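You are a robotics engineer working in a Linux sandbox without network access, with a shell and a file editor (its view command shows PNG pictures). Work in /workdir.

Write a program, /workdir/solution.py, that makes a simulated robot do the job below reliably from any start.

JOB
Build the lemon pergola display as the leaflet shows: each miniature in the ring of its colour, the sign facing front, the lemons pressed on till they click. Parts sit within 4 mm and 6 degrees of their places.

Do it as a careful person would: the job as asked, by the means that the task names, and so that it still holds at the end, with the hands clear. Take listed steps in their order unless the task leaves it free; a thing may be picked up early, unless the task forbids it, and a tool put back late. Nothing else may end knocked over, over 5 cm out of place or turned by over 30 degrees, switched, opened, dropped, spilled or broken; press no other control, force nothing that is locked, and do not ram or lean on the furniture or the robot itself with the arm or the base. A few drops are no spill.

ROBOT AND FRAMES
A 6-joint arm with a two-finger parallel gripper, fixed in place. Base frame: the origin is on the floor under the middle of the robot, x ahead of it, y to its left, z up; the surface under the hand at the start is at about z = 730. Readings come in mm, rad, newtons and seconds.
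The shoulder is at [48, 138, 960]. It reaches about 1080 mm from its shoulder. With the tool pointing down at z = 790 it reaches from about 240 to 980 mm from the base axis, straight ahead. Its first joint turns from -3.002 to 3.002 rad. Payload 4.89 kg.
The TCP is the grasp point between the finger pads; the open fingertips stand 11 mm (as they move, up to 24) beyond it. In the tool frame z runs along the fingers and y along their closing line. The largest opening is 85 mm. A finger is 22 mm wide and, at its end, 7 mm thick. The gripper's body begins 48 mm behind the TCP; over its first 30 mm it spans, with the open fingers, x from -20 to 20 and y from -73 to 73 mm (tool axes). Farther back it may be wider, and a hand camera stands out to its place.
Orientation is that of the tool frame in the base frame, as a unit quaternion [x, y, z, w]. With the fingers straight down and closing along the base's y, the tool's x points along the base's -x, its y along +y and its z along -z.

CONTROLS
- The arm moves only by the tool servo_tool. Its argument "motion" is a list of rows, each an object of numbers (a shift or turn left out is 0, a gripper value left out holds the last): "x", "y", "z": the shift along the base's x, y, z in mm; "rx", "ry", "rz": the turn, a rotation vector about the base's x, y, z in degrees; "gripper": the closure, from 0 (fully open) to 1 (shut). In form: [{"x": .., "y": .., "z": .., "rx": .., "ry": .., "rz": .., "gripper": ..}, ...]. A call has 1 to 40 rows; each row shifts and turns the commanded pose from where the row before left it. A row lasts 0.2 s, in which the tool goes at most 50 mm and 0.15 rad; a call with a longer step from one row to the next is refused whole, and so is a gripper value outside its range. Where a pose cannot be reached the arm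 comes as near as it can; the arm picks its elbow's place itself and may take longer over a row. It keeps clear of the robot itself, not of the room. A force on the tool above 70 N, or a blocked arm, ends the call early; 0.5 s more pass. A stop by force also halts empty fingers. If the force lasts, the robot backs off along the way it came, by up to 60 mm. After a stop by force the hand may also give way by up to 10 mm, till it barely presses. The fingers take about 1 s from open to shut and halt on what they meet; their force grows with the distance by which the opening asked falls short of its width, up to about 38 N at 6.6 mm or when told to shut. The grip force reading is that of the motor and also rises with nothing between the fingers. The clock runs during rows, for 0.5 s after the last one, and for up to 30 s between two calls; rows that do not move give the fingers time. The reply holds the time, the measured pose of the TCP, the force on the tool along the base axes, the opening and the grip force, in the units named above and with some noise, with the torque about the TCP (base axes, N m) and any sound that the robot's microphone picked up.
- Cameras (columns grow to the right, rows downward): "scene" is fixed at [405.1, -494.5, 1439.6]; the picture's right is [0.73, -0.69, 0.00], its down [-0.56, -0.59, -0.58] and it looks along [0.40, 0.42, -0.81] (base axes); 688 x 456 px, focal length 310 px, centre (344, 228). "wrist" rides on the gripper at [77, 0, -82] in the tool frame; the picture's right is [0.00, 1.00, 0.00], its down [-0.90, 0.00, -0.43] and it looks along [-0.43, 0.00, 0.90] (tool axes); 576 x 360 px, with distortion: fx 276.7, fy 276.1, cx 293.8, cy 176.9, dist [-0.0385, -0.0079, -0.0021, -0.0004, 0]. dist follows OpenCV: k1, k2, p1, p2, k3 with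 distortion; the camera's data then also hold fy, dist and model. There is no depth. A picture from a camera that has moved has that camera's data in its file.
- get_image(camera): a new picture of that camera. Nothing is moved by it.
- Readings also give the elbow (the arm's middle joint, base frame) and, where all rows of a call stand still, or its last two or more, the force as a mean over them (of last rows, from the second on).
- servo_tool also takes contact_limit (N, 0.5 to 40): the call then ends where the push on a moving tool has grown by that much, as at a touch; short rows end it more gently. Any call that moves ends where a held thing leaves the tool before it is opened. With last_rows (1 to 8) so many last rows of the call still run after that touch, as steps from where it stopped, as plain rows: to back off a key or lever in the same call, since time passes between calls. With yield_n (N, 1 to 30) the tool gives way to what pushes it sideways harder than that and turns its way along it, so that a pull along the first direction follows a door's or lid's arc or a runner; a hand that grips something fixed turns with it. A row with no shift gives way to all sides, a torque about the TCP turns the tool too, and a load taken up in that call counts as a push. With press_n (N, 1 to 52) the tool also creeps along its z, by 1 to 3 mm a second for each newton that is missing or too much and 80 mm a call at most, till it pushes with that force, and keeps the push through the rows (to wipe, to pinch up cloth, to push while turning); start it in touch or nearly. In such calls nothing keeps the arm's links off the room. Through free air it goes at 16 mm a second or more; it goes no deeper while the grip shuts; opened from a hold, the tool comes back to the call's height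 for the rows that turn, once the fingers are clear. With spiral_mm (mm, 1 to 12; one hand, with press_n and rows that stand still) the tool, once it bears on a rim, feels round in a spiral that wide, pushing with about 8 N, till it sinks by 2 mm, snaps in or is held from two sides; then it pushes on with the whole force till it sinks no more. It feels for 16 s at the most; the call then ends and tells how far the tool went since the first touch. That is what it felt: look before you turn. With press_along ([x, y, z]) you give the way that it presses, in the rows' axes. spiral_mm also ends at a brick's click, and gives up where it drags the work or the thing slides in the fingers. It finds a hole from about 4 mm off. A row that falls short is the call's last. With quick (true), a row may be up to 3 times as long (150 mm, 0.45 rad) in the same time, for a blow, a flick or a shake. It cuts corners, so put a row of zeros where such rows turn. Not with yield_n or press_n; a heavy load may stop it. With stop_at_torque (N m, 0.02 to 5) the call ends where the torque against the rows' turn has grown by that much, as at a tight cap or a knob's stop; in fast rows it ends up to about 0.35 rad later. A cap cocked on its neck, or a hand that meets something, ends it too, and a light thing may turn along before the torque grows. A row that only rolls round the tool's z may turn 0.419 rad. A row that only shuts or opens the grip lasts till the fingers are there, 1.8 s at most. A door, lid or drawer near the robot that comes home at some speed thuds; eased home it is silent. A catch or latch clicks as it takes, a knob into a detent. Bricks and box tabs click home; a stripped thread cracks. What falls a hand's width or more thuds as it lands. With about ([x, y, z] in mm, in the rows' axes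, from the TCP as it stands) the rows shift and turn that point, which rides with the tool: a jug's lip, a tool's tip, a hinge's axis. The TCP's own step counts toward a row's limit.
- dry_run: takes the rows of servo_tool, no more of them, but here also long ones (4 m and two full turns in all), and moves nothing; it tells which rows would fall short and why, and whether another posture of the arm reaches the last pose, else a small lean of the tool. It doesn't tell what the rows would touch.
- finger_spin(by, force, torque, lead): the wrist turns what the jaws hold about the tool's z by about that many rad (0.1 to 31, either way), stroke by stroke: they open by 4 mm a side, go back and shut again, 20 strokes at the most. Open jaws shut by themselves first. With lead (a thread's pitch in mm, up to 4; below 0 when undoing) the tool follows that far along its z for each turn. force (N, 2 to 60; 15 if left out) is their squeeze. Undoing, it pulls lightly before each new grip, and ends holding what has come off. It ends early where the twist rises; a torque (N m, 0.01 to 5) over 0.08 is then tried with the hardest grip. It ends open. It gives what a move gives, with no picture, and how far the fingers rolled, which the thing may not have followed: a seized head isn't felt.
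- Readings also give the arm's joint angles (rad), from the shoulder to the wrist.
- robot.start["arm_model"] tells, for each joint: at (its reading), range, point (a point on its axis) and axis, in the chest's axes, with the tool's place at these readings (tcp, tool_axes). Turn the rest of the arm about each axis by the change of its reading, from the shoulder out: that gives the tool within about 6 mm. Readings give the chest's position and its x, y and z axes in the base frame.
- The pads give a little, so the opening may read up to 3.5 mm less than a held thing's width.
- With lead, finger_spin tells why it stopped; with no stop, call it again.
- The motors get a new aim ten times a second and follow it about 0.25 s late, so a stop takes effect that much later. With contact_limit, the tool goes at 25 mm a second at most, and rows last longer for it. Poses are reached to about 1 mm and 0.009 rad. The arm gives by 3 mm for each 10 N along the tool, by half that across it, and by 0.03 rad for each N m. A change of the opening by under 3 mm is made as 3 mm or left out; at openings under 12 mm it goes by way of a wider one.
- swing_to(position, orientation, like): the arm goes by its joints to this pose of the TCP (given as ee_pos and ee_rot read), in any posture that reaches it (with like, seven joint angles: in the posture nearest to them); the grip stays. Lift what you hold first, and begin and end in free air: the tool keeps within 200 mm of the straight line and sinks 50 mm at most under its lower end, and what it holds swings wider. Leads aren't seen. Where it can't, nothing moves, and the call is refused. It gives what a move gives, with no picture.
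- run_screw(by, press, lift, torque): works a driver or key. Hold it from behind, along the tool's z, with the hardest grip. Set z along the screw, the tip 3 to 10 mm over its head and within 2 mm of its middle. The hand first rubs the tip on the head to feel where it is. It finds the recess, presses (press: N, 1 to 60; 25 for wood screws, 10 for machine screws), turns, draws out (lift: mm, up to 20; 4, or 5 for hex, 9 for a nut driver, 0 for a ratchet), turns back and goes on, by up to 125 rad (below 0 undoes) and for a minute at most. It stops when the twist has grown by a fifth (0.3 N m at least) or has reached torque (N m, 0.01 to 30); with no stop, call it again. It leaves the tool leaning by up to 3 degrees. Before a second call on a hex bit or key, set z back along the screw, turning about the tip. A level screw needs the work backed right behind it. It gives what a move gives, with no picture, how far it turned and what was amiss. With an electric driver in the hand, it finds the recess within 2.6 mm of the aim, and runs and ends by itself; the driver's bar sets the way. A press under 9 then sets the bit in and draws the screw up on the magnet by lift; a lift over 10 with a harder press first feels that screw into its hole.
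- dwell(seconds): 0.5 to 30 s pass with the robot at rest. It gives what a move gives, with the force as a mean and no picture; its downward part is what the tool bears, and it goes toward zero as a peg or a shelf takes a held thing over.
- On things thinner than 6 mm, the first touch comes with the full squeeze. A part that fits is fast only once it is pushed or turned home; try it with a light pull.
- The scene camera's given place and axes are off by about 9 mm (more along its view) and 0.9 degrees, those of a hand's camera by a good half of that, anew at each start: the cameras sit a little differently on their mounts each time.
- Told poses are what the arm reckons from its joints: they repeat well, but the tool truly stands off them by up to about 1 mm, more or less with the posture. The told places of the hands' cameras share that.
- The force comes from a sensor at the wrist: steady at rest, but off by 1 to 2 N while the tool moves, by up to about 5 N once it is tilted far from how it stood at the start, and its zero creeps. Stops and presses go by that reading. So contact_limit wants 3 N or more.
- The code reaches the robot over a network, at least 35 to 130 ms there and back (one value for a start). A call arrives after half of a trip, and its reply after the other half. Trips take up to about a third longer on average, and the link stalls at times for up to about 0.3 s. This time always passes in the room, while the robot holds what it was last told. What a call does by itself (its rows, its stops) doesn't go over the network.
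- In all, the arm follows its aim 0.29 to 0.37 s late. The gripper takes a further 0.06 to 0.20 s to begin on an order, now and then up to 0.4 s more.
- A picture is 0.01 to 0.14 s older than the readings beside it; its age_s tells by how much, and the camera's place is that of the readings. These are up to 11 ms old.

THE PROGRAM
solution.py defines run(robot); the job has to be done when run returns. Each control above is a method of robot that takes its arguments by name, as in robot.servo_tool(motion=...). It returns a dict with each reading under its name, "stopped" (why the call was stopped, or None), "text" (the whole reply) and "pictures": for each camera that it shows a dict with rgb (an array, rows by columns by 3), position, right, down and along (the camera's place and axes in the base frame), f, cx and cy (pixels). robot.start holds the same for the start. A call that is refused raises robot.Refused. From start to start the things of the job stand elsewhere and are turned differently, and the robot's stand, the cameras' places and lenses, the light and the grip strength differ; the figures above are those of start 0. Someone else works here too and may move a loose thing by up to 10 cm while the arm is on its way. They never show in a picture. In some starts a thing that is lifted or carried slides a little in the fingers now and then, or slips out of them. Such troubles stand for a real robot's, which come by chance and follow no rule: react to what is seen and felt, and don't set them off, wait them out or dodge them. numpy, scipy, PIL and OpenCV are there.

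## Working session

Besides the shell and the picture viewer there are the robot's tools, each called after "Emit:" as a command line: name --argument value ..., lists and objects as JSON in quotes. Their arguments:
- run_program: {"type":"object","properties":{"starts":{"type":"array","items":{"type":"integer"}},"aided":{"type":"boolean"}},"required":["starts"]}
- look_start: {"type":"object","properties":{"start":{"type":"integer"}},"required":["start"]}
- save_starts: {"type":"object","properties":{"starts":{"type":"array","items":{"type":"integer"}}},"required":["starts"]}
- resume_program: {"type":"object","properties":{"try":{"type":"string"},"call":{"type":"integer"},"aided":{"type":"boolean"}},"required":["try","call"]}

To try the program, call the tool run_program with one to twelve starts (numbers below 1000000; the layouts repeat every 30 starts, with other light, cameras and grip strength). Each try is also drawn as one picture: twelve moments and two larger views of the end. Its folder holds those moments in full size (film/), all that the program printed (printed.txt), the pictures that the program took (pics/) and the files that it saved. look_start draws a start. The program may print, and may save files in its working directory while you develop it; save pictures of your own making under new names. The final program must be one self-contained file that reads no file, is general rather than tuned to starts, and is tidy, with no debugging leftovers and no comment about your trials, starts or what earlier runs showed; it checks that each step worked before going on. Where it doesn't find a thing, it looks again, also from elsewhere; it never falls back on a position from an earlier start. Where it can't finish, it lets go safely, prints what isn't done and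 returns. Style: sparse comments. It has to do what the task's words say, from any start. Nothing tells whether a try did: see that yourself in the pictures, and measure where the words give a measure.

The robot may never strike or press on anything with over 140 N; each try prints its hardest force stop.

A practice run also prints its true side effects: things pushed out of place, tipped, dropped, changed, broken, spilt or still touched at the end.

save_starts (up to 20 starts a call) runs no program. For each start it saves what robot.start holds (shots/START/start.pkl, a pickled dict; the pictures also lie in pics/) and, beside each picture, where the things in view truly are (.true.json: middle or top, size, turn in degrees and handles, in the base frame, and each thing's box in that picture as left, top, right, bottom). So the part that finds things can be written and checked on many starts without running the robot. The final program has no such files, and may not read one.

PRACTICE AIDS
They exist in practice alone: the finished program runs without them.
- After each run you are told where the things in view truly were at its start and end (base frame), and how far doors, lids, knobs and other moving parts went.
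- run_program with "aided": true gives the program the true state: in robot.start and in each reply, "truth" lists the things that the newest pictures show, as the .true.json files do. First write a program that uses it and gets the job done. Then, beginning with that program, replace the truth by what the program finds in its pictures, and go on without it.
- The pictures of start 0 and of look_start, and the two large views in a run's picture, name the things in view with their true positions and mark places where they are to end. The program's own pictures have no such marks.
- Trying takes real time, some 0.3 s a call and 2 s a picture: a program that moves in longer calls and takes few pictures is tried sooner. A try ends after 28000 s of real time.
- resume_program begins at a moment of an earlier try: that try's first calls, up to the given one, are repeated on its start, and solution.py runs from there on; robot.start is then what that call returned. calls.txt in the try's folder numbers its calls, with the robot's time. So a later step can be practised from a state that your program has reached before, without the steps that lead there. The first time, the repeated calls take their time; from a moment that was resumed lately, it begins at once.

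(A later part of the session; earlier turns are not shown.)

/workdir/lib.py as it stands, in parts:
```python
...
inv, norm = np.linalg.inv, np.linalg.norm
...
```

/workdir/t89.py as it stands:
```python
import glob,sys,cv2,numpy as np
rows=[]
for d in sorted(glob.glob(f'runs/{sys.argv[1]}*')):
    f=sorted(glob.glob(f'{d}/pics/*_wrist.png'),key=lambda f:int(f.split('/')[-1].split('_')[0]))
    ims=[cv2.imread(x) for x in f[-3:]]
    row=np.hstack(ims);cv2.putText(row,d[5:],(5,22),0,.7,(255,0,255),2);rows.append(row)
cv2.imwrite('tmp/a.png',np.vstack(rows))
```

View /workdir/tmp/a.png

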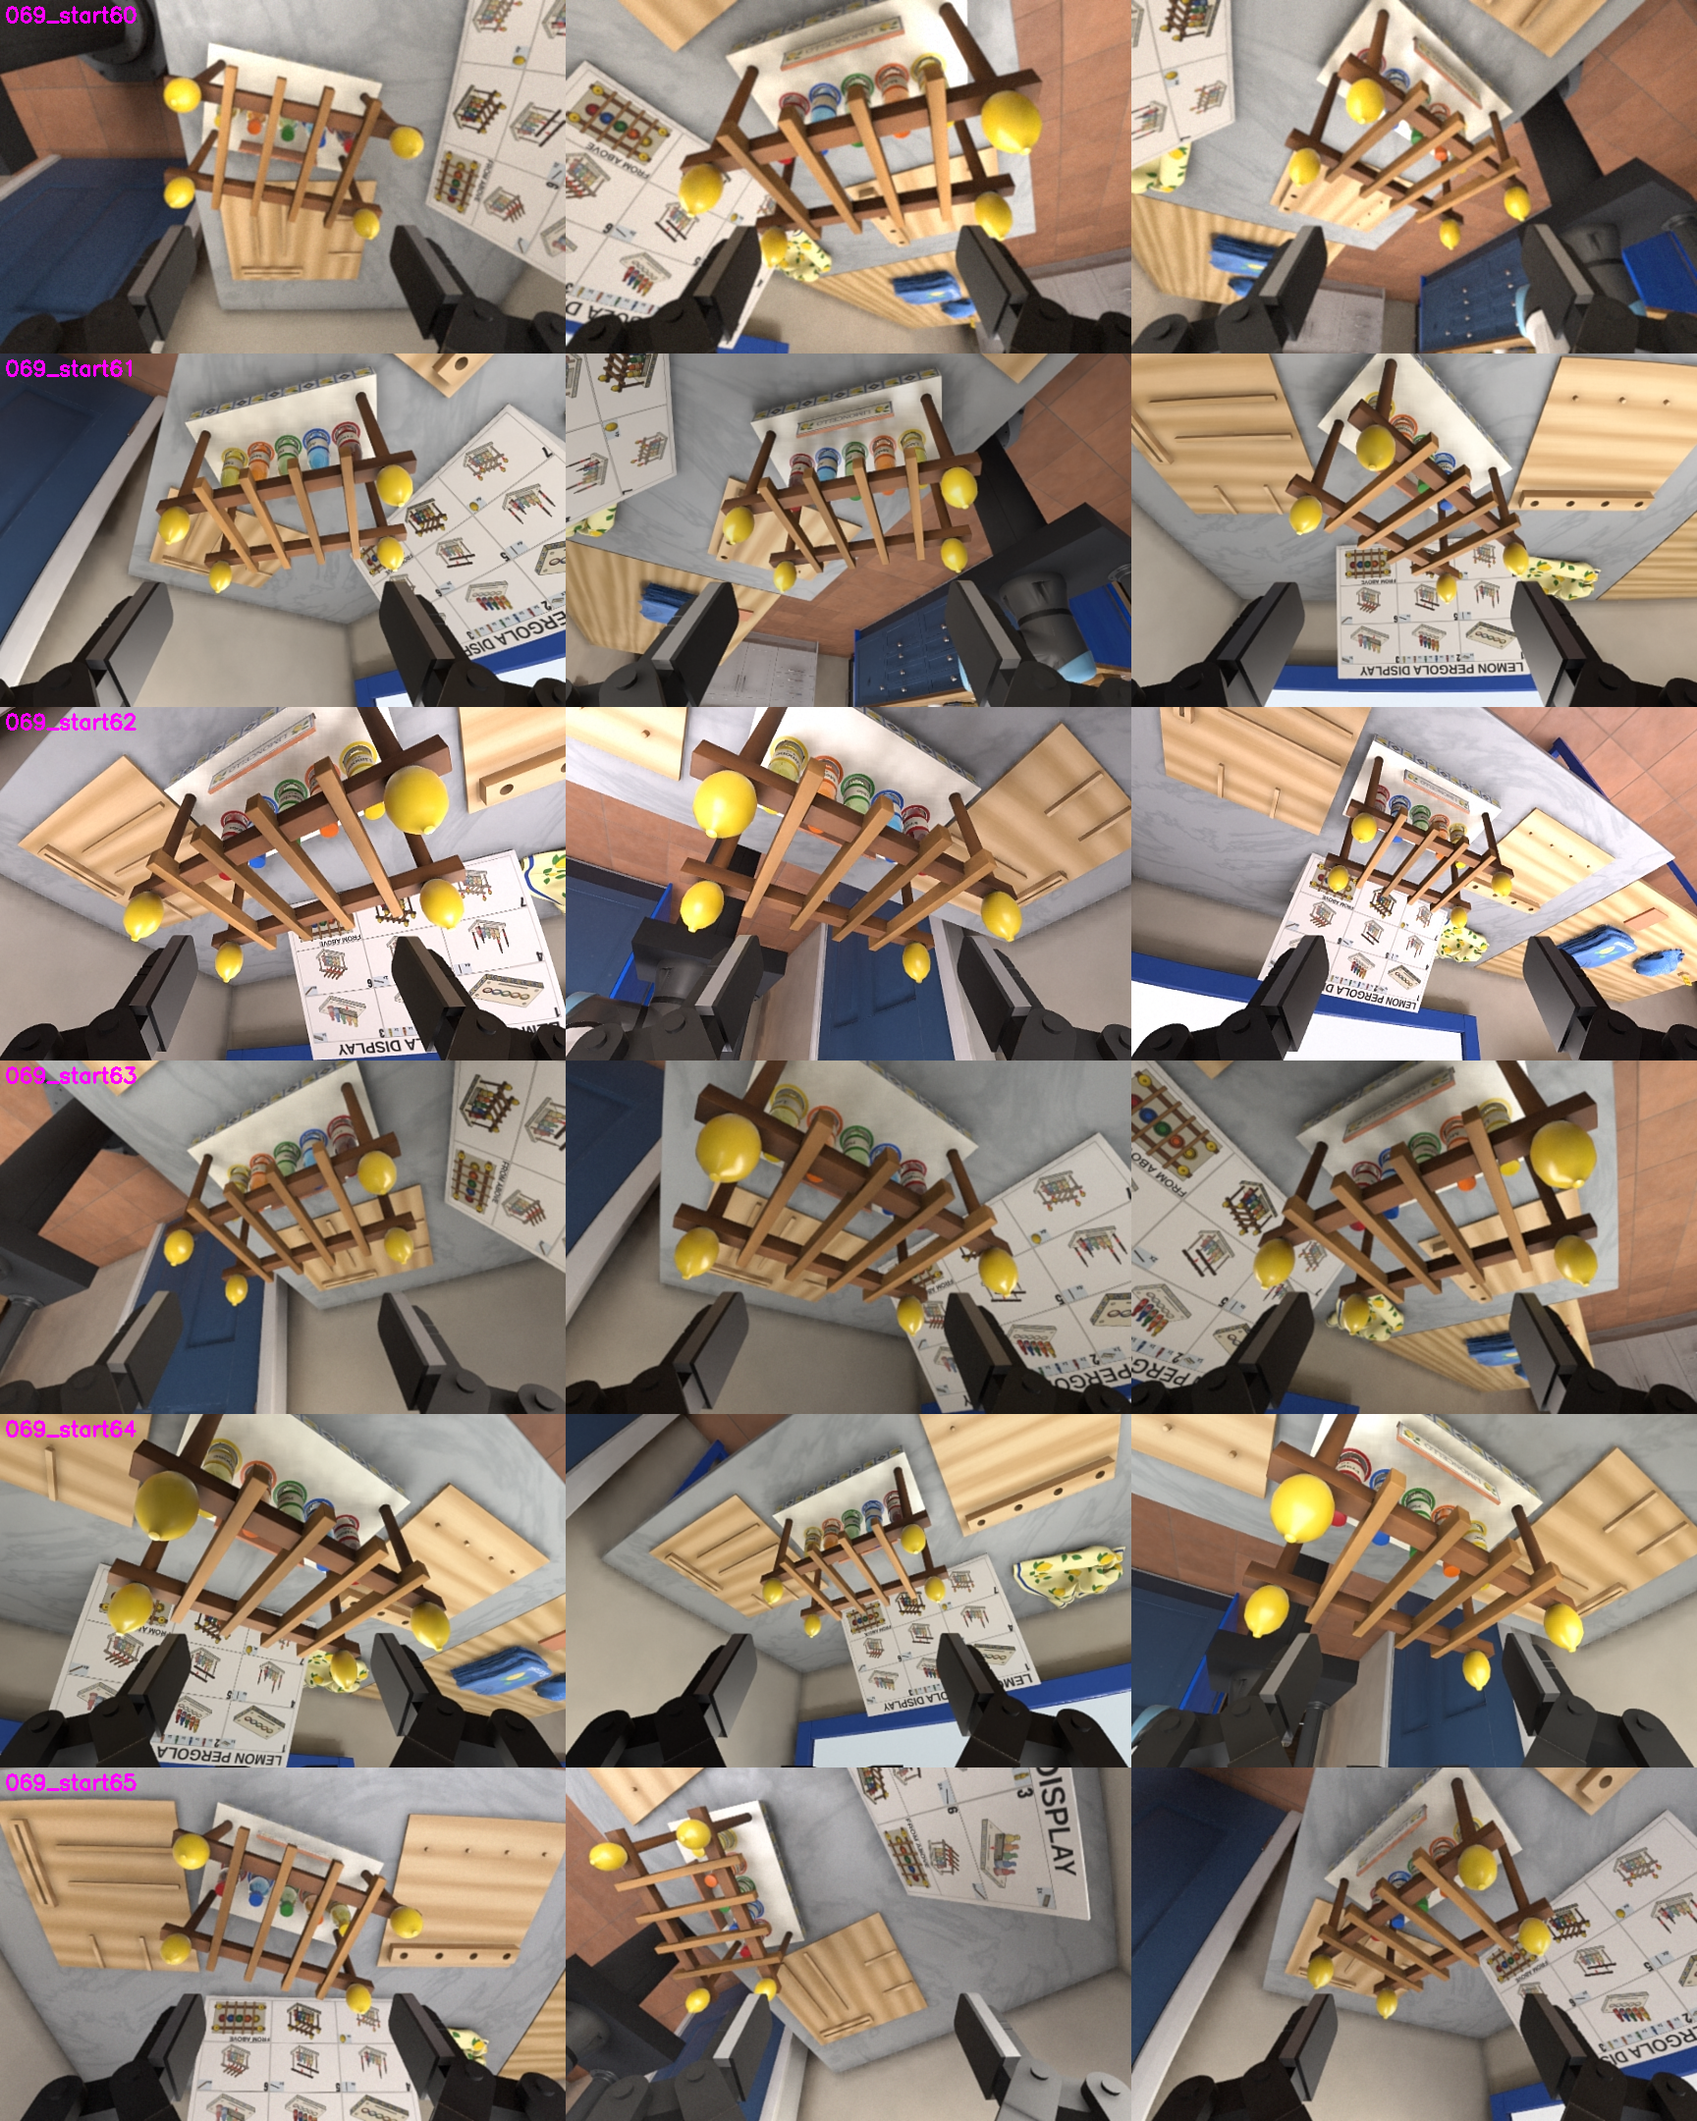

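View /workdir/runs/069_start61/film.png

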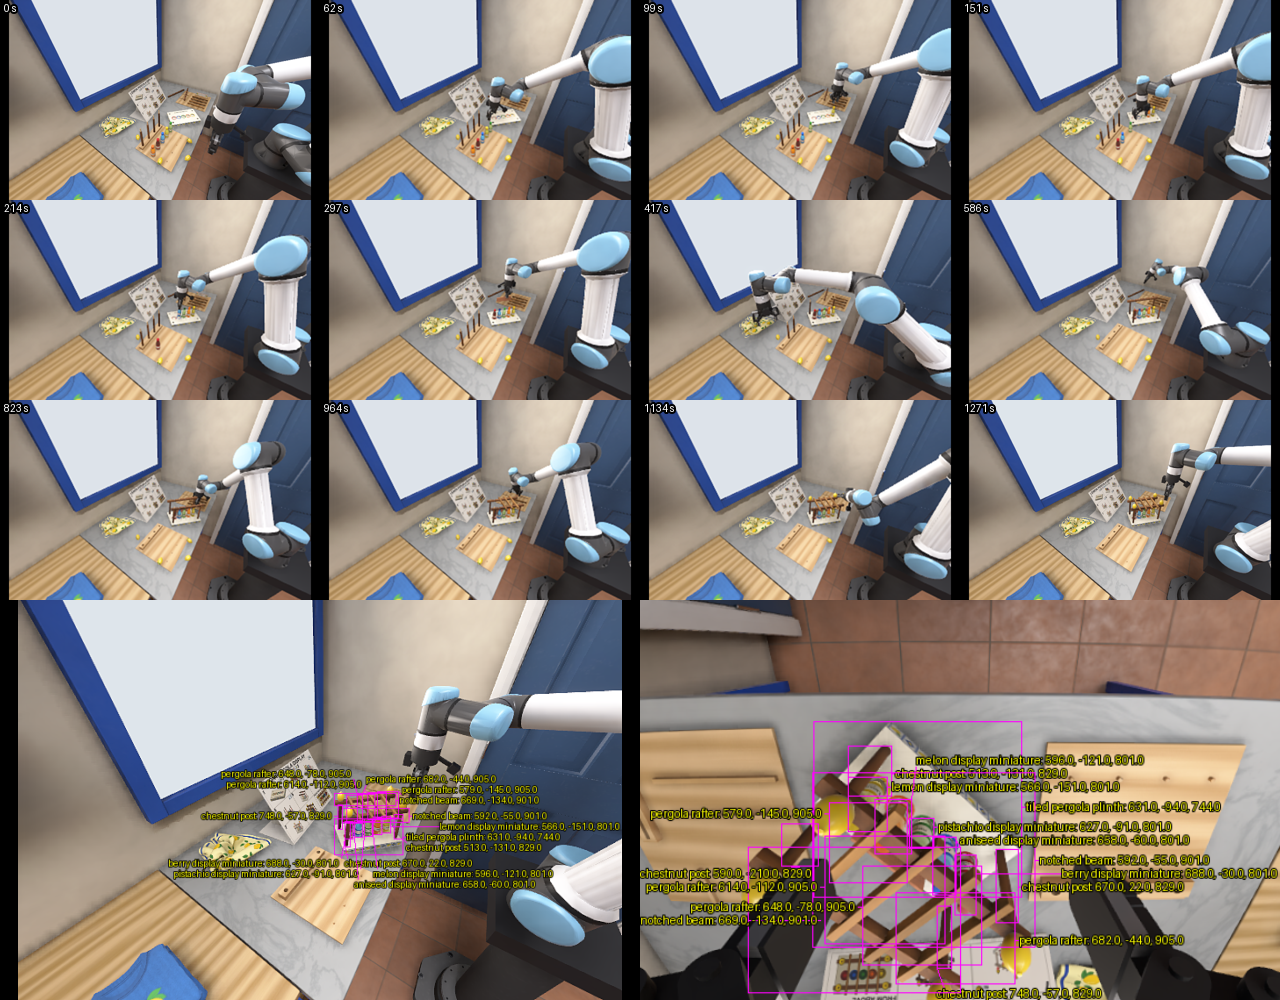

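Emit:
run_program --starts '[66,67,68,69,70,71]'

```text
start 66: the program ran to its end; ended at 1135 s after 631 calls; force stops 0; side effects: none; picture: runs/070_start66/film.png
truly, at the start (base frame, mm): tiled pergola plinth middle [640.0, -38.0, 744.0], turned 83.0 degrees; chestnut post middle [801.0, 368.0, 831.0], turned -90.0 degrees; chestnut post middle [801.0, 300.0, 831.0], turned -90.0 degrees; chestnut post middle [801.0, 232.0, 831.0], turned -90.0 degrees; chestnut post middle [801.0, 164.0, 831.0], turned -90.0 degrees; notched beam middle [866.0, -425.0, 747.0], turned -74.0 degrees; notched beam middle [791.0, -364.0, 754.0], turned -91.0 degrees; pergola rafter middle [590.0, -272.0, 751.0], turned 69.0 degrees; pergola rafter middle [642.0, -553.0, 738.0], turned 90.0 degrees; pergola rafter middle [663.0, -369.0, 754.0], turned 105.0 degrees; pergola rafter middle [590.0, -434.0, 746.0], turned -91.0 degrees; lemon display miniature middle [706.0, 208.0, 789.0], turned -77.0 degrees; melon display miniature middle [706.0, 379.0, 789.0], turned -110.0 degrees; pistachio display miniature middle [706.0, 151.0, 789.0], turned -66.0 degrees; aniseed display miniature middle [706.0, 265.0, 789.0], turned -88.0 degrees; berry display miniature middle [706.0, 322.0, 789.0], turned -99.0 degrees
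truly, at the end (base frame, mm): tiled pergola plinth middle [640.0, -38.0, 744.0], turned 83.0 degrees; chestnut post middle [682.0, -154.0, 829.0], turned -142.0 degrees; chestnut post middle [599.0, 77.0, 829.0], turned -112.0 degrees; chestnut post middle [573.0, -141.0, 829.0], turned -127.0 degrees; chestnut post middle [708.0, 64.0, 829.0], turned -97.0 degrees; notched beam middle [586.0, -32.0, 901.0], turned 83.0 degrees; notched beam middle [695.0, -46.0, 901.0], turned -97.0 degrees; pergola rafter middle [638.0, -63.0, 905.0], turned 83.0 degrees; pergola rafter middle [643.0, -15.0, 905.0], turned -97.0 degrees; pergola rafter middle [632.0, -110.0, 905.0], turned 83.0 degrees; pergola rafter middle [649.0, 32.0, 905.0], turned -97.0 degrees; lemon display miniature middle [625.0, -123.0, 801.0], turned -114.0 degrees; melon display miniature middle [630.0, -81.0, 801.0], turned 154.0 degrees; pistachio display miniature middle [635.0, -37.0, 801.0], turned -133.0 degrees; aniseed display miniature middle [640.0, 6.0, 801.0], turned -170.0 degrees; berry display miniature middle [645.0, 48.0, 801.0], turned 180.0 degrees
All parts are placed.

start 67: the program ran to its end; ended at 1225 s after 648 calls; force stops 0; side effects: none; picture: runs/070_start67/film.png
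truly, at the start (base frame, mm): tiled pergola plinth middle [830.0, -143.0, 744.0], turned -89.0 degrees; chestnut post middle [898.0, 271.0, 831.0], turned -90.0 degrees; chestnut post middle [898.0, 203.0, 831.0], turned -90.0 degrees; chestnut post middle [898.0, 135.0, 831.0], turned -90.0 degrees; chestnut post middle [898.0, 67.0, 831.0], turned -90.0 degrees; notched beam middle [997.0, -494.0, 738.0], turned -88.0 degrees; notched beam middle [880.0, -483.0, 754.0], turned -92.0 degrees; pergola rafter middle [780.0, -348.0, 754.0], turned 69.0 degrees; pergola rafter middle [741.0, -413.0, 754.0], turned -92.0 degrees; pergola rafter middle [702.0, -459.0, 754.0], turned 72.0 degrees; pergola rafter middle [737.0, -513.0, 754.0], turned -92.0 degrees; lemon display miniature middle [803.0, 112.0, 789.0], turned -77.0 degrees; melon display miniature middle [794.0, 274.0, 789.0], turned 4.0 degrees; pistachio display miniature middle [803.0, 55.0, 789.0], turned -66.0 degrees; aniseed display miniature middle [803.0, 169.0, 789.0], turned -88.0 degrees; berry display miniature middle [803.0, 226.0, 789.0], turned -99.0 degrees
truly, at the end (base frame, mm): tiled pergola plinth middle [830.0, -143.0, 744.0], turned -89.0 degrees; chestnut post middle [883.0, -32.0, 829.0], turned -119.0 degrees; chestnut post middle [887.0, -252.0, 829.0], turned -134.0 degrees; chestnut post middle [773.0, -33.0, 829.0], turned -104.0 degrees; chestnut post middle [777.0, -254.0, 829.0], turned -119.0 degrees; notched beam middle [775.0, -144.0, 901.0], turned -89.0 degrees; notched beam middle [885.0, -142.0, 901.0], turned -89.0 degrees; pergola rafter middle [830.0, -166.0, 905.0], turned 91.0 degrees; pergola rafter middle [829.0, -71.0, 905.0], turned -89.0 degrees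; pergola rafter middle [832.0, -215.0, 905.0], turned 91.0 degrees; pergola rafter middle [830.0, -119.0, 905.0], turned -90.0 degrees; lemon display miniature middle [834.0, -57.0, 801.0], turned -89.0 degrees; melon display miniature middle [834.0, -100.0, 801.0], turned -71.0 degrees; pistachio display miniature middle [835.0, -142.0, 801.0], turned -110.0 degrees; aniseed display miniature middle [835.0, -185.0, 801.0], turned -132.0 degrees; berry display miniature middle [835.0, -228.0, 801.0], turned -143.0 degrees
All parts are placed.

start 68: the program ran to its end; ended at 1227 s after 680 calls; force stops 0; side effects: none; picture: runs/070_start68/film.png
truly, at the start (base frame, mm): tiled pergola plinth middle [573.0, 1.0, 744.0], turned 135.0 degrees; chestnut post middle [689.0, 427.0, 831.0], turned -93.0 degrees; chestnut post middle [686.0, 359.0, 831.0], turned -93.0 degrees; chestnut post middle [683.0, 291.0, 831.0], turned -93.0 degrees; chestnut post middle [680.0, 223.0, 831.0], turned -93.0 degrees; notched beam middle [761.0, -331.0, 754.0], turned -90.0 degrees; notched beam middle [713.0, -331.0, 754.0], turned -90.0 degrees; pergola rafter middle [571.0, -216.0, 754.0], turned -90.0 degrees; pergola rafter middle [571.0, -266.0, 754.0], turned -90.0 degrees; pergola rafter middle [569.0, -401.0, 743.0], turned -89.0 degrees; pergola rafter middle [572.0, -366.0, 754.0], turned -90.0 degrees; lemon display miniature middle [587.0, 273.0, 789.0], turned -80.0 degrees; melon display miniature middle [595.0, 443.0, 789.0], turned -113.0 degrees; pistachio display miniature middle [585.0, 216.0, 789.0], turned -69.0 degrees; aniseed display miniature middle [590.0, 330.0, 789.0], turned -91.0 degrees; berry display miniature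 middle [592.0, 387.0, 789.0], turned -102.0 degrees
truly, at the end (base frame, mm): tiled pergola plinth middle [573.0, 1.0, 744.0], turned 135.0 degrees; chestnut post middle [535.0, 119.0, 829.0], turned -120.0 degrees; chestnut post middle [613.0, -115.0, 829.0], turned -135.0 degrees; chestnut post middle [690.0, -38.0, 829.0], turned -120.0 degrees; chestnut post middle [457.0, 40.0, 829.0], turned -120.0 degrees; notched beam middle [535.0, -38.0, 901.0], turned -45.0 degrees; notched beam middle [613.0, 40.0, 901.0], turned -45.0 degrees; pergola rafter middle [625.0, -50.0, 905.0], turned -45.0 degrees; pergola rafter middle [591.0, -15.0, 905.0], turned -45.0 degrees; pergola rafter middle [523.0, 52.0, 905.0], turned -45.0 degrees; pergola rafter middle [557.0, 18.0, 905.0], turned -45.0 degrees; lemon display miniature middle [631.0, -63.0, 801.0], turned -125.0 degrees; melon display miniature middle [599.0, -32.0, 801.0], turned -157.0 degrees; pistachio display miniature middle [569.0, -2.0, 801.0], turned -98.0 degrees; aniseed display miniature middle [539.0, 29.0, 801.0], turned -136.0 degrees; berry display miniature middle [508.0, 59.0, 801.0], turned -146.0 degrees
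Looking again: the lemon is not where it was.
All parts are placed.

start 69: the program ran to its end; ended at 1257 s after 680 calls; force stops 0; side effects: none; picture: runs/070_start69/film.png
truly, at the start (base frame, mm): tiled pergola plinth middle [683.0, -33.0, 744.0], turned -13.0 degrees; chestnut post middle [808.0, 371.0, 831.0], turned -89.0 degrees; chestnut post middle [809.0, 303.0, 831.0], turned -89.0 degrees; chestnut post middle [811.0, 235.0, 831.0], turned -89.0 degrees; chestnut post middle [812.0, 167.0, 831.0], turned -89.0 degrees; notched beam middle [898.0, -309.0, 738.0], turned 89.0 degrees; notched beam middle [795.0, -378.0, 754.0], turned -93.0 degrees; pergola rafter middle [658.0, -257.0, 754.0], turned -93.0 degrees; pergola rafter middle [623.0, -301.0, 754.0], turned -96.0 degrees; pergola rafter middle [654.0, -357.0, 754.0], turned -93.0 degrees; pergola rafter middle [651.0, -407.0, 754.0], turned -93.0 degrees; lemon display miniature middle [716.0, 210.0, 789.0], turned -76.0 degrees; melon display miniature middle [713.0, 381.0, 789.0], turned -109.0 degrees; pistachio display miniature middle [717.0, 153.0, 789.0], turned -65.0 degrees; aniseed display miniature middle [715.0, 267.0, 789.0], turned -87.0 degrees; berry display miniature middle [714.0, 324.0, 789.0], turned -98.0 degrees
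truly, at the end (base frame, mm): tiled pergola plinth middle [683.0, -33.0, 744.0], turned -13.0 degrees; chestnut post middle [776.0, -112.0, 829.0], turned -119.0 degrees; chestnut post middle [563.0, -61.0, 829.0], turned -118.0 degrees; chestnut post middle [802.0, -5.0, 829.0], turned -119.0 degrees; chestnut post middle [588.0, 46.0, 829.0], turned -88.0 degrees; notched beam middle [695.0, 21.0, 901.0], turned 167.0 degrees; notched beam middle [670.0, -87.0, 901.0], turned -14.0 degrees; pergola rafter middle [613.0, -16.0, 905.0], turned -13.0 degrees; pergola rafter middle [659.0, -27.0, 905.0], turned 167.0 degrees; pergola rafter middle [705.0, -39.0, 905.0], turned 167.0 degrees; pergola rafter middle [753.0, -49.0, 905.0], turned 167.0 degrees; lemon display miniature middle [601.0, -8.0, 801.0], turned -104.0 degrees; melon display miniature middle [641.0, -18.0, 801.0], turned -152.0 degrees; pistachio display miniature middle [683.0, -29.0, 801.0], turned -78.0 degrees; aniseed display miniature middle [725.0, -39.0, 801.0], turned -116.0 degrees; berry display miniature middle [767.0, -48.0, 801.0], turned -127.0 degrees
Looking again: the sign is not where it was.
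All parts are placed.

start 70: the program ran to its end; ended at 1194 s after 623 calls; force stops 0; side effects: none; picture: runs/070_start70/film.png
truly, at the start (base frame, mm): tiled pergola plinth middle [635.0, -141.0, 744.0], turned -91.0 degrees; chestnut post middle [798.0, 271.0, 831.0], turned -90.0 degrees; chestnut post middle [798.0, 203.0, 831.0], turned -90.0 degrees; chestnut post middle [798.0, 135.0, 831.0], turned -90.0 degrees; chestnut post middle [798.0, 67.0, 831.0], turned -90.0 degrees; notched beam middle [904.0, -510.0, 742.0], turned -68.0 degrees; notched beam middle [789.0, -458.0, 754.0], turned 93.0 degrees; pergola rafter middle [638.0, -367.0, 754.0], turned 93.0 degrees; pergola rafter middle [646.0, -397.0, 754.0], turned -92.0 degrees; pergola rafter middle [659.0, -543.0, 746.0], turned -94.0 degrees; pergola rafter middle [657.0, -445.0, 754.0], turned 73.0 degrees; lemon display miniature middle [703.0, 112.0, 789.0], turned -77.0 degrees; melon display miniature middle [703.0, 283.0, 789.0], turned -110.0 degrees; pistachio display miniature middle [703.0, 55.0, 789.0], turned -66.0 degrees; aniseed display miniature middle [703.0, 169.0, 789.0], turned -88.0 degrees; berry display miniature middle [703.0, 226.0, 789.0], turned -99.0 degrees
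truly, at the end (base frame, mm): tiled pergola plinth middle [635.0, -141.0, 744.0], turned -91.0 degrees; chestnut post middle [687.0, -253.0, 829.0], turned -136.0 degrees; chestnut post middle [577.0, -249.0, 829.0], turned -136.0 degrees; chestnut post middle [582.0, -29.0, 829.0], turned -106.0 degrees; chestnut post middle [692.0, -32.0, 829.0], turned -106.0 degrees; notched beam middle [689.0, -142.0, 901.0], turned 89.0 degrees; notched beam middle [580.0, -139.0, 901.0], turned 89.0 degrees; pergola rafter middle [635.0, -117.0, 905.0], turned -92.0 degrees; pergola rafter middle [634.0, -165.0, 905.0], turned -91.0 degrees; pergola rafter middle [633.0, -213.0, 905.0], turned 88.0 degrees; pergola rafter middle [636.0, -69.0, 905.0], turned 89.0 degrees; lemon display miniature middle [642.0, -55.0, 801.0], turned -93.0 degrees; melon display miniature middle [641.0, -97.0, 801.0], turned 174.0 degrees; pistachio display miniature middle [640.0, -141.0, 801.0], turned -97.0 degrees; aniseed display miniature middle [639.0, -184.0, 801.0], turned -149.0 degrees; berry display miniature middle [638.0, -226.0, 801.0], turned -161.0 degrees
All parts are placed.

start 71: the program ran to its end; ended at 1362 s after 774 calls; force stops 0; side effects: none; picture: runs/070_start71/film.png
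truly, at the start (base frame, mm): tiled pergola plinth middle [698.0, 4.0, 744.0], turned -85.0 degrees; chestnut post middle [848.0, 421.0, 831.0], turned -90.0 degrees; chestnut post middle [848.0, 353.0, 831.0], turned -90.0 degrees; chestnut post middle [848.0, 285.0, 831.0], turned -90.0 degrees; chestnut post middle [848.0, 217.0, 831.0], turned -90.0 degrees; notched beam middle [937.0, -348.0, 747.0], turned -66.0 degrees; notched beam middle [854.0, -306.0, 754.0], turned -88.0 degrees; pergola rafter middle [666.0, -199.0, 753.0], turned 75.0 degrees; pergola rafter middle [716.0, -259.0, 754.0], turned 91.0 degrees; pergola rafter middle [712.0, -295.0, 754.0], turned -88.0 degrees; pergola rafter middle [714.0, -345.0, 754.0], turned -88.0 degrees; lemon display miniature middle [753.0, 262.0, 789.0], turned -77.0 degrees; melon display miniature middle [753.0, 433.0, 789.0], turned -110.0 degrees; pistachio display miniature middle [753.0, 205.0, 789.0], turned -66.0 degrees; aniseed display miniature middle [753.0, 319.0, 789.0], turned -88.0 degrees; berry display miniature middle [753.0, 376.0, 789.0], turned -99.0 degrees
truly, at the end (base frame, mm): tiled pergola plinth middle [698.0, 4.0, 744.0], turned -85.0 degrees; chestnut post middle [763.0, -100.0, 829.0], turned -130.0 degrees; chestnut post middle [634.0, 109.0, 829.0], turned -115.0 degrees; chestnut post middle [653.0, -110.0, 829.0], turned -115.0 degrees; chestnut post middle [744.0, 119.0, 829.0], turned -100.0 degrees; notched beam middle [753.0, 10.0, 901.0], turned 95.0 degrees; notched beam middle [644.0, -1.0, 901.0], turned -85.0 degrees; pergola rafter middle [704.0, -67.0, 905.0], turned -85.0 degrees; pergola rafter middle [701.0, -19.0, 905.0], turned 95.0 degrees; pergola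 rafter middle [696.0, 29.0, 905.0], turned -85.0 degrees; pergola rafter middle [692.0, 76.0, 905.0], turned -85.0 degrees; lemon display miniature middle [696.0, 90.0, 801.0], turned -87.0 degrees; melon display miniature middle [700.0, 46.0, 801.0], turned -70.0 degrees; pistachio display miniature middle [703.0, 4.0, 801.0], turned -10.0 degrees; aniseed display miniature middle [707.0, -39.0, 801.0], turned -40.0 degrees; berry display miniature middle [711.0, -80.0, 801.0], turned -169.0 degrees
All parts are placed.
```

```bash
cd /workdir && python3 t89.py 070; cat > t90.py <<'E'
import numpy as np
# true end places of runs 069/070: plinth (x,y,turn), posts, beams, rafters, miniatures (ring order), sign
D={60:((635,-128,-13),[(755,-99),(515,-159),(540,-51)],[(648,-75),(623,-182)],[(565,-113),(611,-124),(659,-133),(706,-145)],[(552,-105),(593,-114),(636,-123),(677,-132),(720,-141)],[(621,-187)]),
61:((631,-94,44),[(590,-210),(513,-131),(670,22),(748,-57)],[(592,-55),(669,-134)],[(579,-145),(614,-112),(682,-44),(648,-78)],[(566,-151),(596,-121),(627,-91),(658,-60),(688,-30)],[]),
62:((692,-116,-89),[(745,-6),(639,-227),(635,-7)],[(747,-115),(637,-117)],[(693,-188),(691,-44),(692,-92),(693,-141)],[(696,-30),(696,-74),(697,-115),(698,-159),(699,-201)],[(632,-118)]),
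63:((769,-160,-2),[(661,-100),(882,-110),(656,-210),(876,-219)],[(772,-105),(765,-215)],[(841,-162),(697,-158),(793,-160),(745,-159)],[(684,-151),(725,-153),(768,-154),(811,-156),(854,-158)],[]),
64:((695,-100,87),[(645,12),(635,-207),(755,7)],[(640,-97),(750,-103)],[(698,-29),(692,-173),(696,-76),(693,-125)],[(686,-186),(687,-143),(689,-100),(692,-57),(694,-14)],[(755,-103)]),
65:((622,49,-109),[(710,135),(535,-37),(605,171),(638,-72)],[(570,67),(674,31)],[(645,118),(630,72),(615,26),(599,-19)],[(655,129),(640,88),(627,48),(613,8),(599,-33)],[]),
66:((640,-38,83),[(682,-154),(599,77),(573,-141),(708,64)],[(586,-32),(695,-46)],[(638,-63),(643,-15),(632,-110),(649,32)],[(625,-123),(630,-81),(635,-37),(640,6),(645,48)],[]),
67:((830,-143,-89),[(883,-32),(887,-252),(773,-33),(777,-254)],[(775,-144),(885,-142)],[(830,-166),(829,-71),(832,-215),(830,-119)],[(834,-57),(834,-100),(835,-142),(835,-185),(835,-228)],[]),
68:((573,1,135),[(535,119),(613,-115),(690,-38),(457,40)],[(535,-38),(613,40)],[(625,-50),(591,-15),(523,52),(557,18)],[(631,-63),(599,-32),(569,-2),(539,29),(508,59)],[]),
69:((683,-33,-13),[(776,-112),(563,-61),(802,-5),(588,46)],[(695,21),(670,-87)],[(613,-16),(659,-27),(705,-39),(753,-49)],[(601,-8),(641,-18),(683,-29),(725,-39),(767,-48)],[]),
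70:((635,-141,-91),[(687,-253),(577,-249),(582,-29),(692,-32)],[(689,-142),(580,-139)],[(635,-117),(634,-165),(633,-213),(636,-69)],[(642,-55),(641,-97),(640,-141),(639,-184),(638,-226)],[]),
71:((698,4,-85),[(763,-100),(634,109),(653,-110),(744,119)],[(753,10),(644,-1)],[(704,-67),(701,-19),(696,29),(692,76)],[(696,90),(700,46),(703,4),(707,-39),(711,-80)],[])}
N=[[(x,y) for x in(-110,110) for y in(-55,55)],[(0,-55),(0,55)],[(x,0) for x in(-72,-24,24,72)],[(x,5) for x in(-86,-43,0,43,86)],[(0,-60)]]
for s,(p,*G) in D.items():
    a=np.radians(p[2]);R=np.array([[np.cos(a),-np.sin(a)],[np.sin(a),np.cos(a)]]);o=[]
    for k,(g,n) in enumerate(zip(G,N)):
        if not g: continue
        d=np.linalg.norm(((np.array(g)-p[:2])@R)[:,None]-np.array(n),axis=2);o.append(round(float((d.diagonal() if k==3 else d.min(1)).max()),1))
    print(s,o)
E
python3 t90.py
```

```text
60 [2.2, 0.9, 1.5, 1.5, 0.7]
61 [1.9, 1.0, 1.4, 1.5]
62 [0.9, 0.0, 1.2, 1.1, 1.0]
63 [1.6, 2.1, 0.8, 1.5]
64 [1.1, 0.1, 1.3, 1.0, 0.2]
65 [0.9, 0.1, 1.0, 1.3]
66 [1.1, 1.4, 1.5, 1.0]
67 [1.0, 0.0, 1.1, 1.7]
68 [1.6, 1.1, 1.4, 1.3]
69 [1.9, 0.7, 1.5, 1.6]
70 [1.5, 1.0, 0.7, 1.2]
71 [1.0, 1.2, 1.3, 1.5]
```

View /workdir/tmp/a.png

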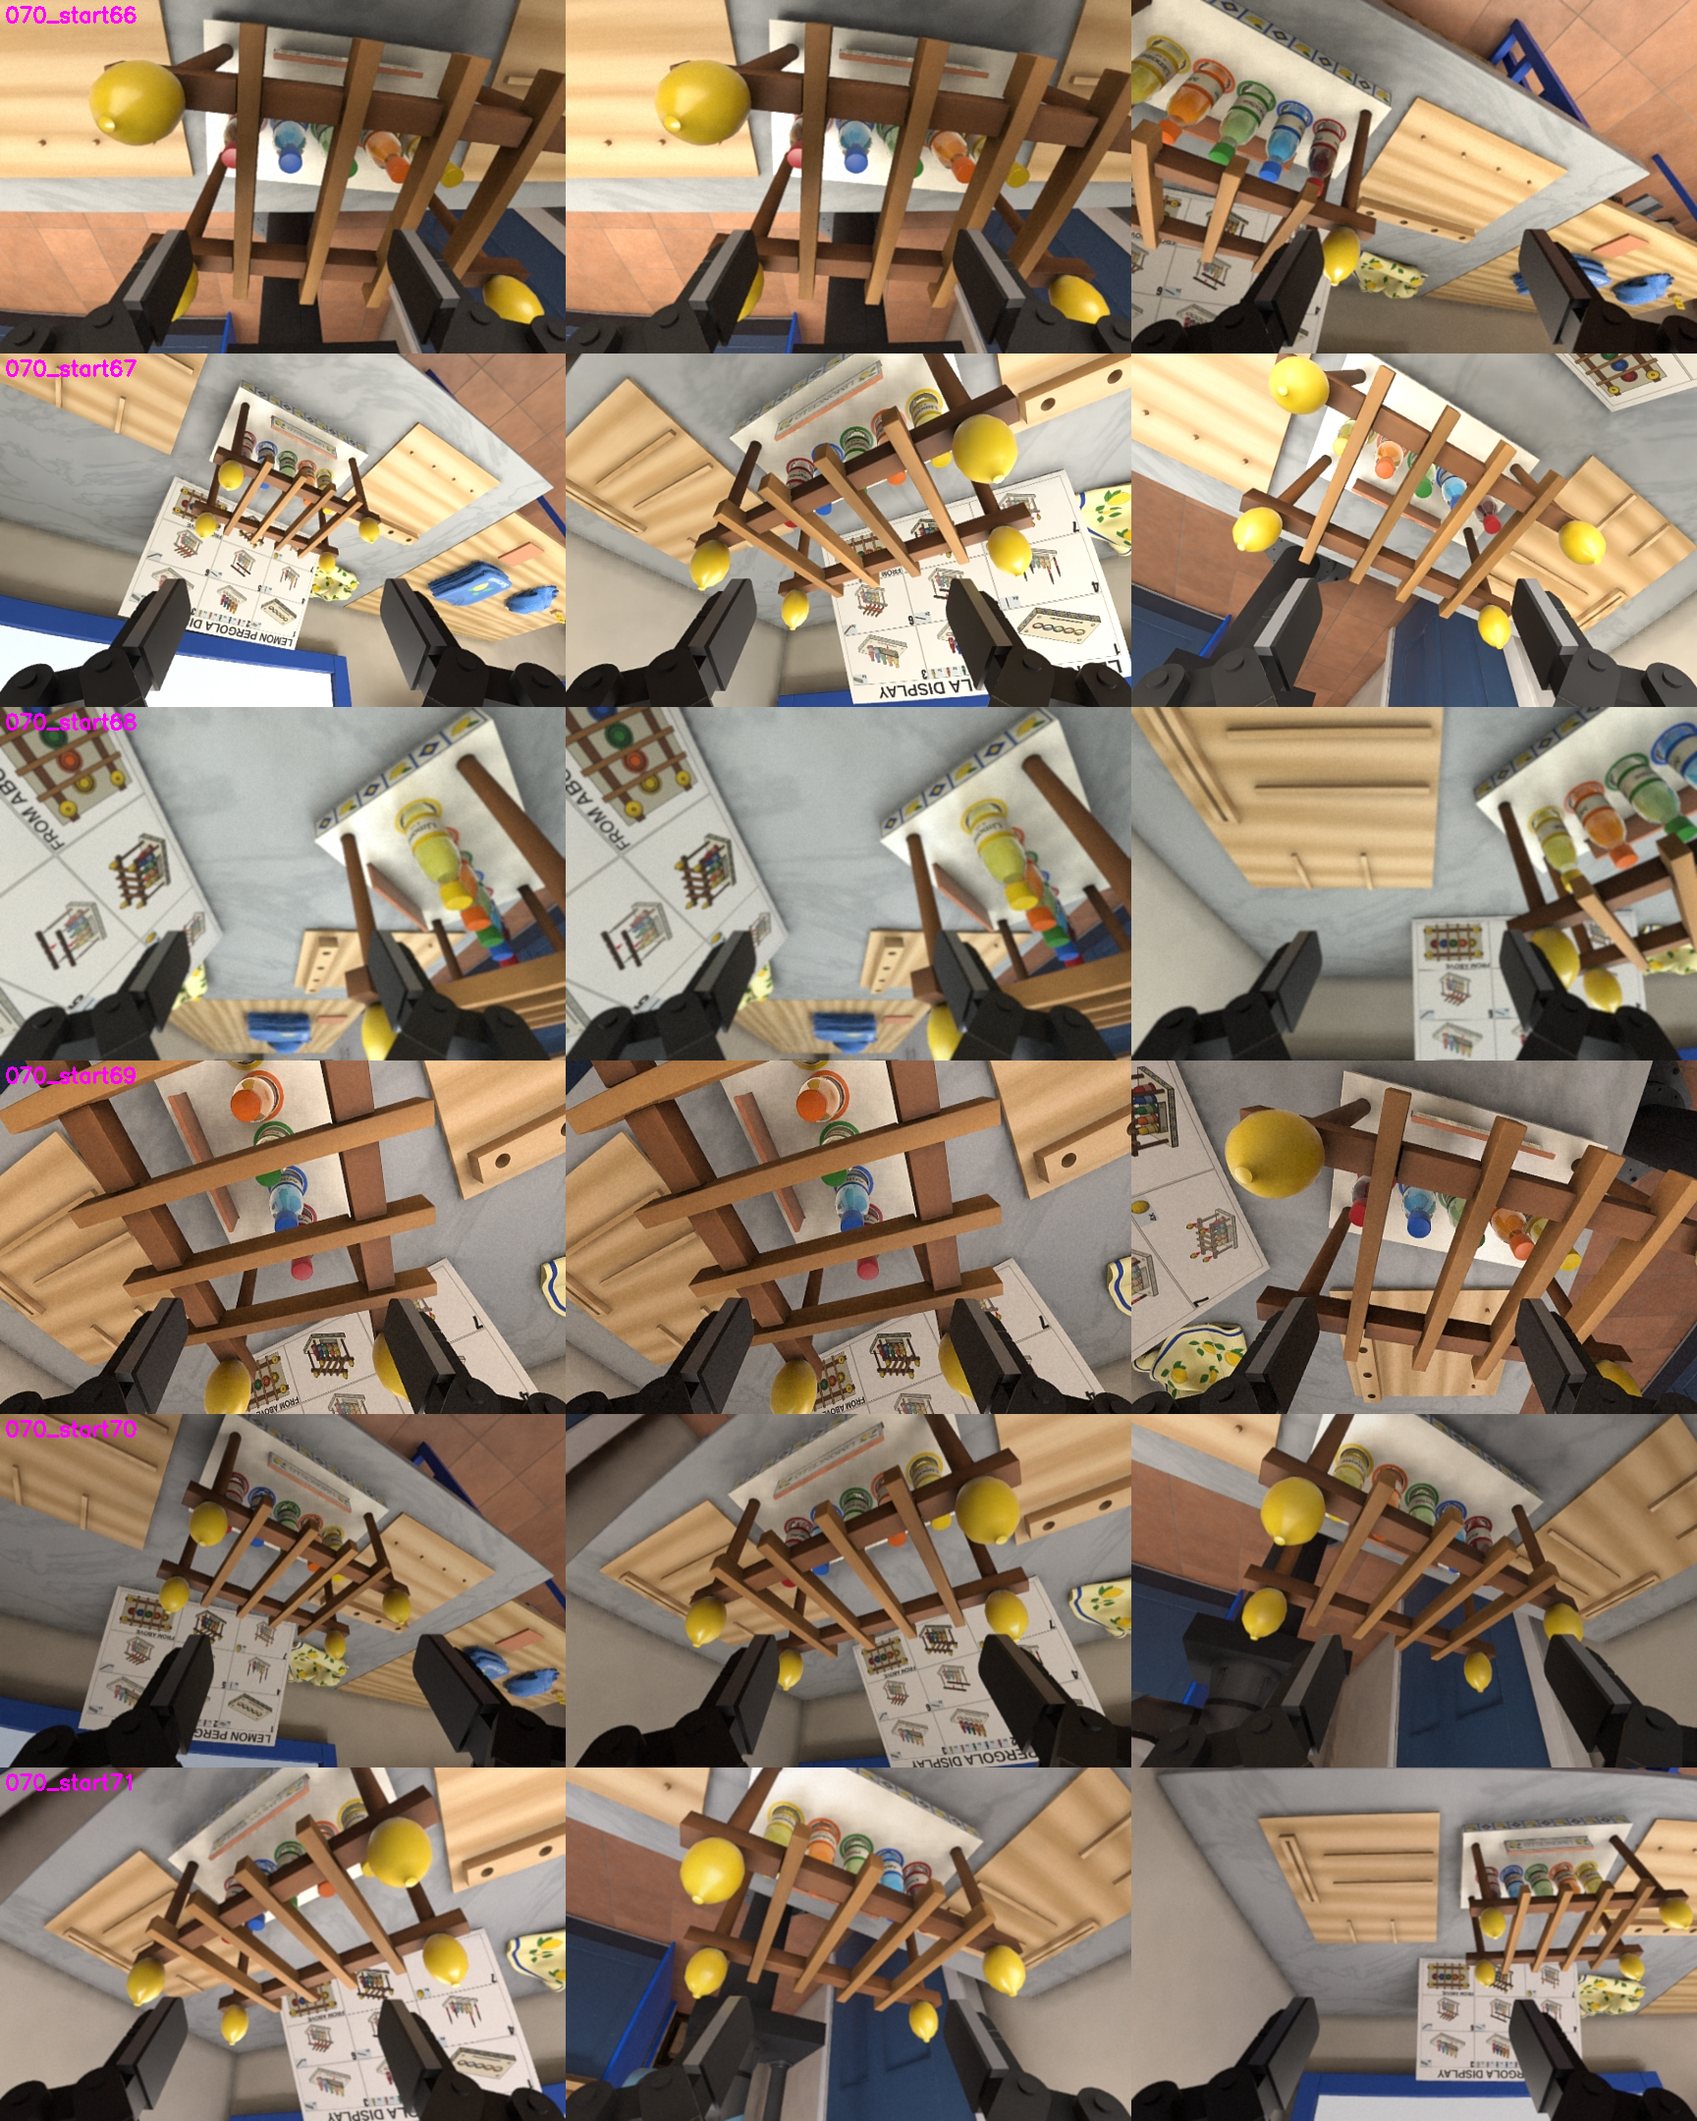

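```bash
cd /workdir && python3 - <<'E'
import glob,sys,cv2,numpy as np
rows=[]
for s in (66,68,69):
    d=f'runs/070_start{s}'
    f=sorted(glob.glob(f'{d}/pics/*_wrist.png'),key=lambda f:int(f.split('/')[-1].split('_')[0]))
    row=np.hstack([cv2.imread(x) for x in f[-6:-3]]);cv2.putText(row,d[5:],(5,22),0,.7,(255,0,255),2);rows.append(row)
cv2.imwrite('tmp/a.png',cv2.resize(np.vstack(rows),None,fx=.8,fy=.8,interpolation=cv2.INTER_AREA))
E
python3 - <<'E'
import glob,re
for f in sorted(glob.glob('/workdir/runs/05[0-3]*/log.txt')+glob.glob('/workdir/runs/068*/log.txt')):
    L=open(f).read().split('\n');k=[i for i,l in enumerate(L) if 'checkpoint 20' in l]
    if not k: continue
    for l in L[k[0]:]:
        if 'measure' in l and ('miniature' in l or 'sign' in l):
            w=l.replace('[',' ').replace(']',' ').split();x,y,z,a=map(float,w[-6:-2]);m=float(w[-1])
            if (x*x+y*y)**.5>2.2 or z>2.2 or a>3 or m<0.33: print(f.split('/')[3],l)
E
```

```text
050_start30  636 1178.6 measure red miniature [-1.2 -0.3 3.1] 0.39 merit 0.58
050_start30  636 1178.6 measure sign [-0.8 0.1 -1.8] 1.69 merit 0.09
050_start31  630 1086.7 measure yellow miniature [0.5 0.3 -2.6] 0.27 merit 0.07
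050_start31  630 1086.7 measure blue miniature [-1.3 1.4 2.7] 0.09 merit 0.07
050_start31  630 1086.7 measure red miniature [-0.5 -0.0 3.4] 0.35 merit 0.08
050_start32  627 1151.5 measure green miniature [-0.5 -0.4 2.7] 0.30 merit 0.06
050_start32  627 1151.5 measure red miniature [-1.3 0.2 3.2] 0.13 merit 0.07
050_start33  702 1306.2 measure yellow miniature [0.6 -0.1 0.6] 0.43 merit 0.06
050_start33  702 1306.2 measure orange miniature [-1.0 -1.0 0.3] 0.17 merit 0.06
050_start33  702 1306.2 measure green miniature [-0.5 0.5 2.2] 0.29 merit 0.07
050_start33  702 1306.2 measure blue miniature [-0.6 0.4 2.3] 0.06 merit 0.59
050_start33  702 1306.2 measure red miniature [-0.8 0.5 1.7] 0.28 merit 0.06
050_start34  678 1253.3 measure yellow miniature [-0.6 -1.6 -2.2] 0.35 merit 0.06
050_start34  678 1253.3 measure green miniature [-0.7 0.3 2.2] 0.45 merit 0.07
050_start35  634 1130.0 measure red miniature [0.1 -0.2 3.1] 0.44 merit 0.63
051_start36  655 1361.3 measure orange miniature [-0.1 0.4 2.5] 0.43 merit 0.65
051_start36  655 1361.3 measure green miniature [0.0 0.2 2.8] 0.39 merit 0.73
051_start36  655 1361.3 measure red miniature [-0.5 0.3 1.5] 0.36 merit 0.07
051_start40  770 1581.3 measure green miniature [-0.2 0.3 2.0] 0.14 merit 0.07
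051_start40  770 1581.3 measure red miniature [0.3 0.1 2.4] 0.11 merit 0.62
051_start43  713 1540.0 measure green miniature [-0.0 0.1 3.0] 0.58 merit 0.06
051_start43  713 1540.0 measure blue miniature [-1.1 -0.4 0.0] 0.53 merit 0.07
051_start43  713 1540.0 measure red miniature [-1.7 1.1 2.7] 0.38 merit 0.66
052_start37  621 1148.0 measure orange miniature [-0.5 -0.2 2.6] 0.24 merit 0.45
052_start42  605 1027.2 measure green miniature [-0.5 -1.0 2.3] 0.15 merit 0.44
052_start42  605 1027.2 measure blue miniature [-0.6 0.1 2.7] 0.55 merit 0.48
052_start42  605 1027.2 measure red miniature [0.1 -0.1 3.0] 0.37 merit 0.47
052_start46  590 1021.2 measure green miniature [-0.3 -0.4 3.0] 0.11 merit 0.48
052_start46  590 1021.2 measure red miniature [0.8 -0.3 3.2] 0.25 merit 0.39
053_start48  647 1135.9 measure blue miniature [0.4 -0.1 3.2] 0.35 merit 0.71
053_start49  636 1139.0 measure blue miniature [-0.7 0.0 2.3] 0.34 merit 0.49
053_start49  636 1139.0 measure red miniature [0.7 0.0 2.9] 0.57 merit 0.50
053_start51  695 1245.0 measure red miniature [-2.4 1.2 0.0] 0.49 merit 0.60
068_start54  621 1082.3 measure green miniature [0.3 -0.0 3.2] 0.13 merit 0.66
068_start58  617 1068.6 measure red miniature [-0.4 -0.5 2.6] 0.25 merit 0.74
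068_start59  697 1206.7 measure green miniature [0.0 -0.4 2.6] 0.18 merit 0.77
068_start85  737 1318.2 measure red miniature [0.3 0.7 3.2] 0.38 merit 0.31
```

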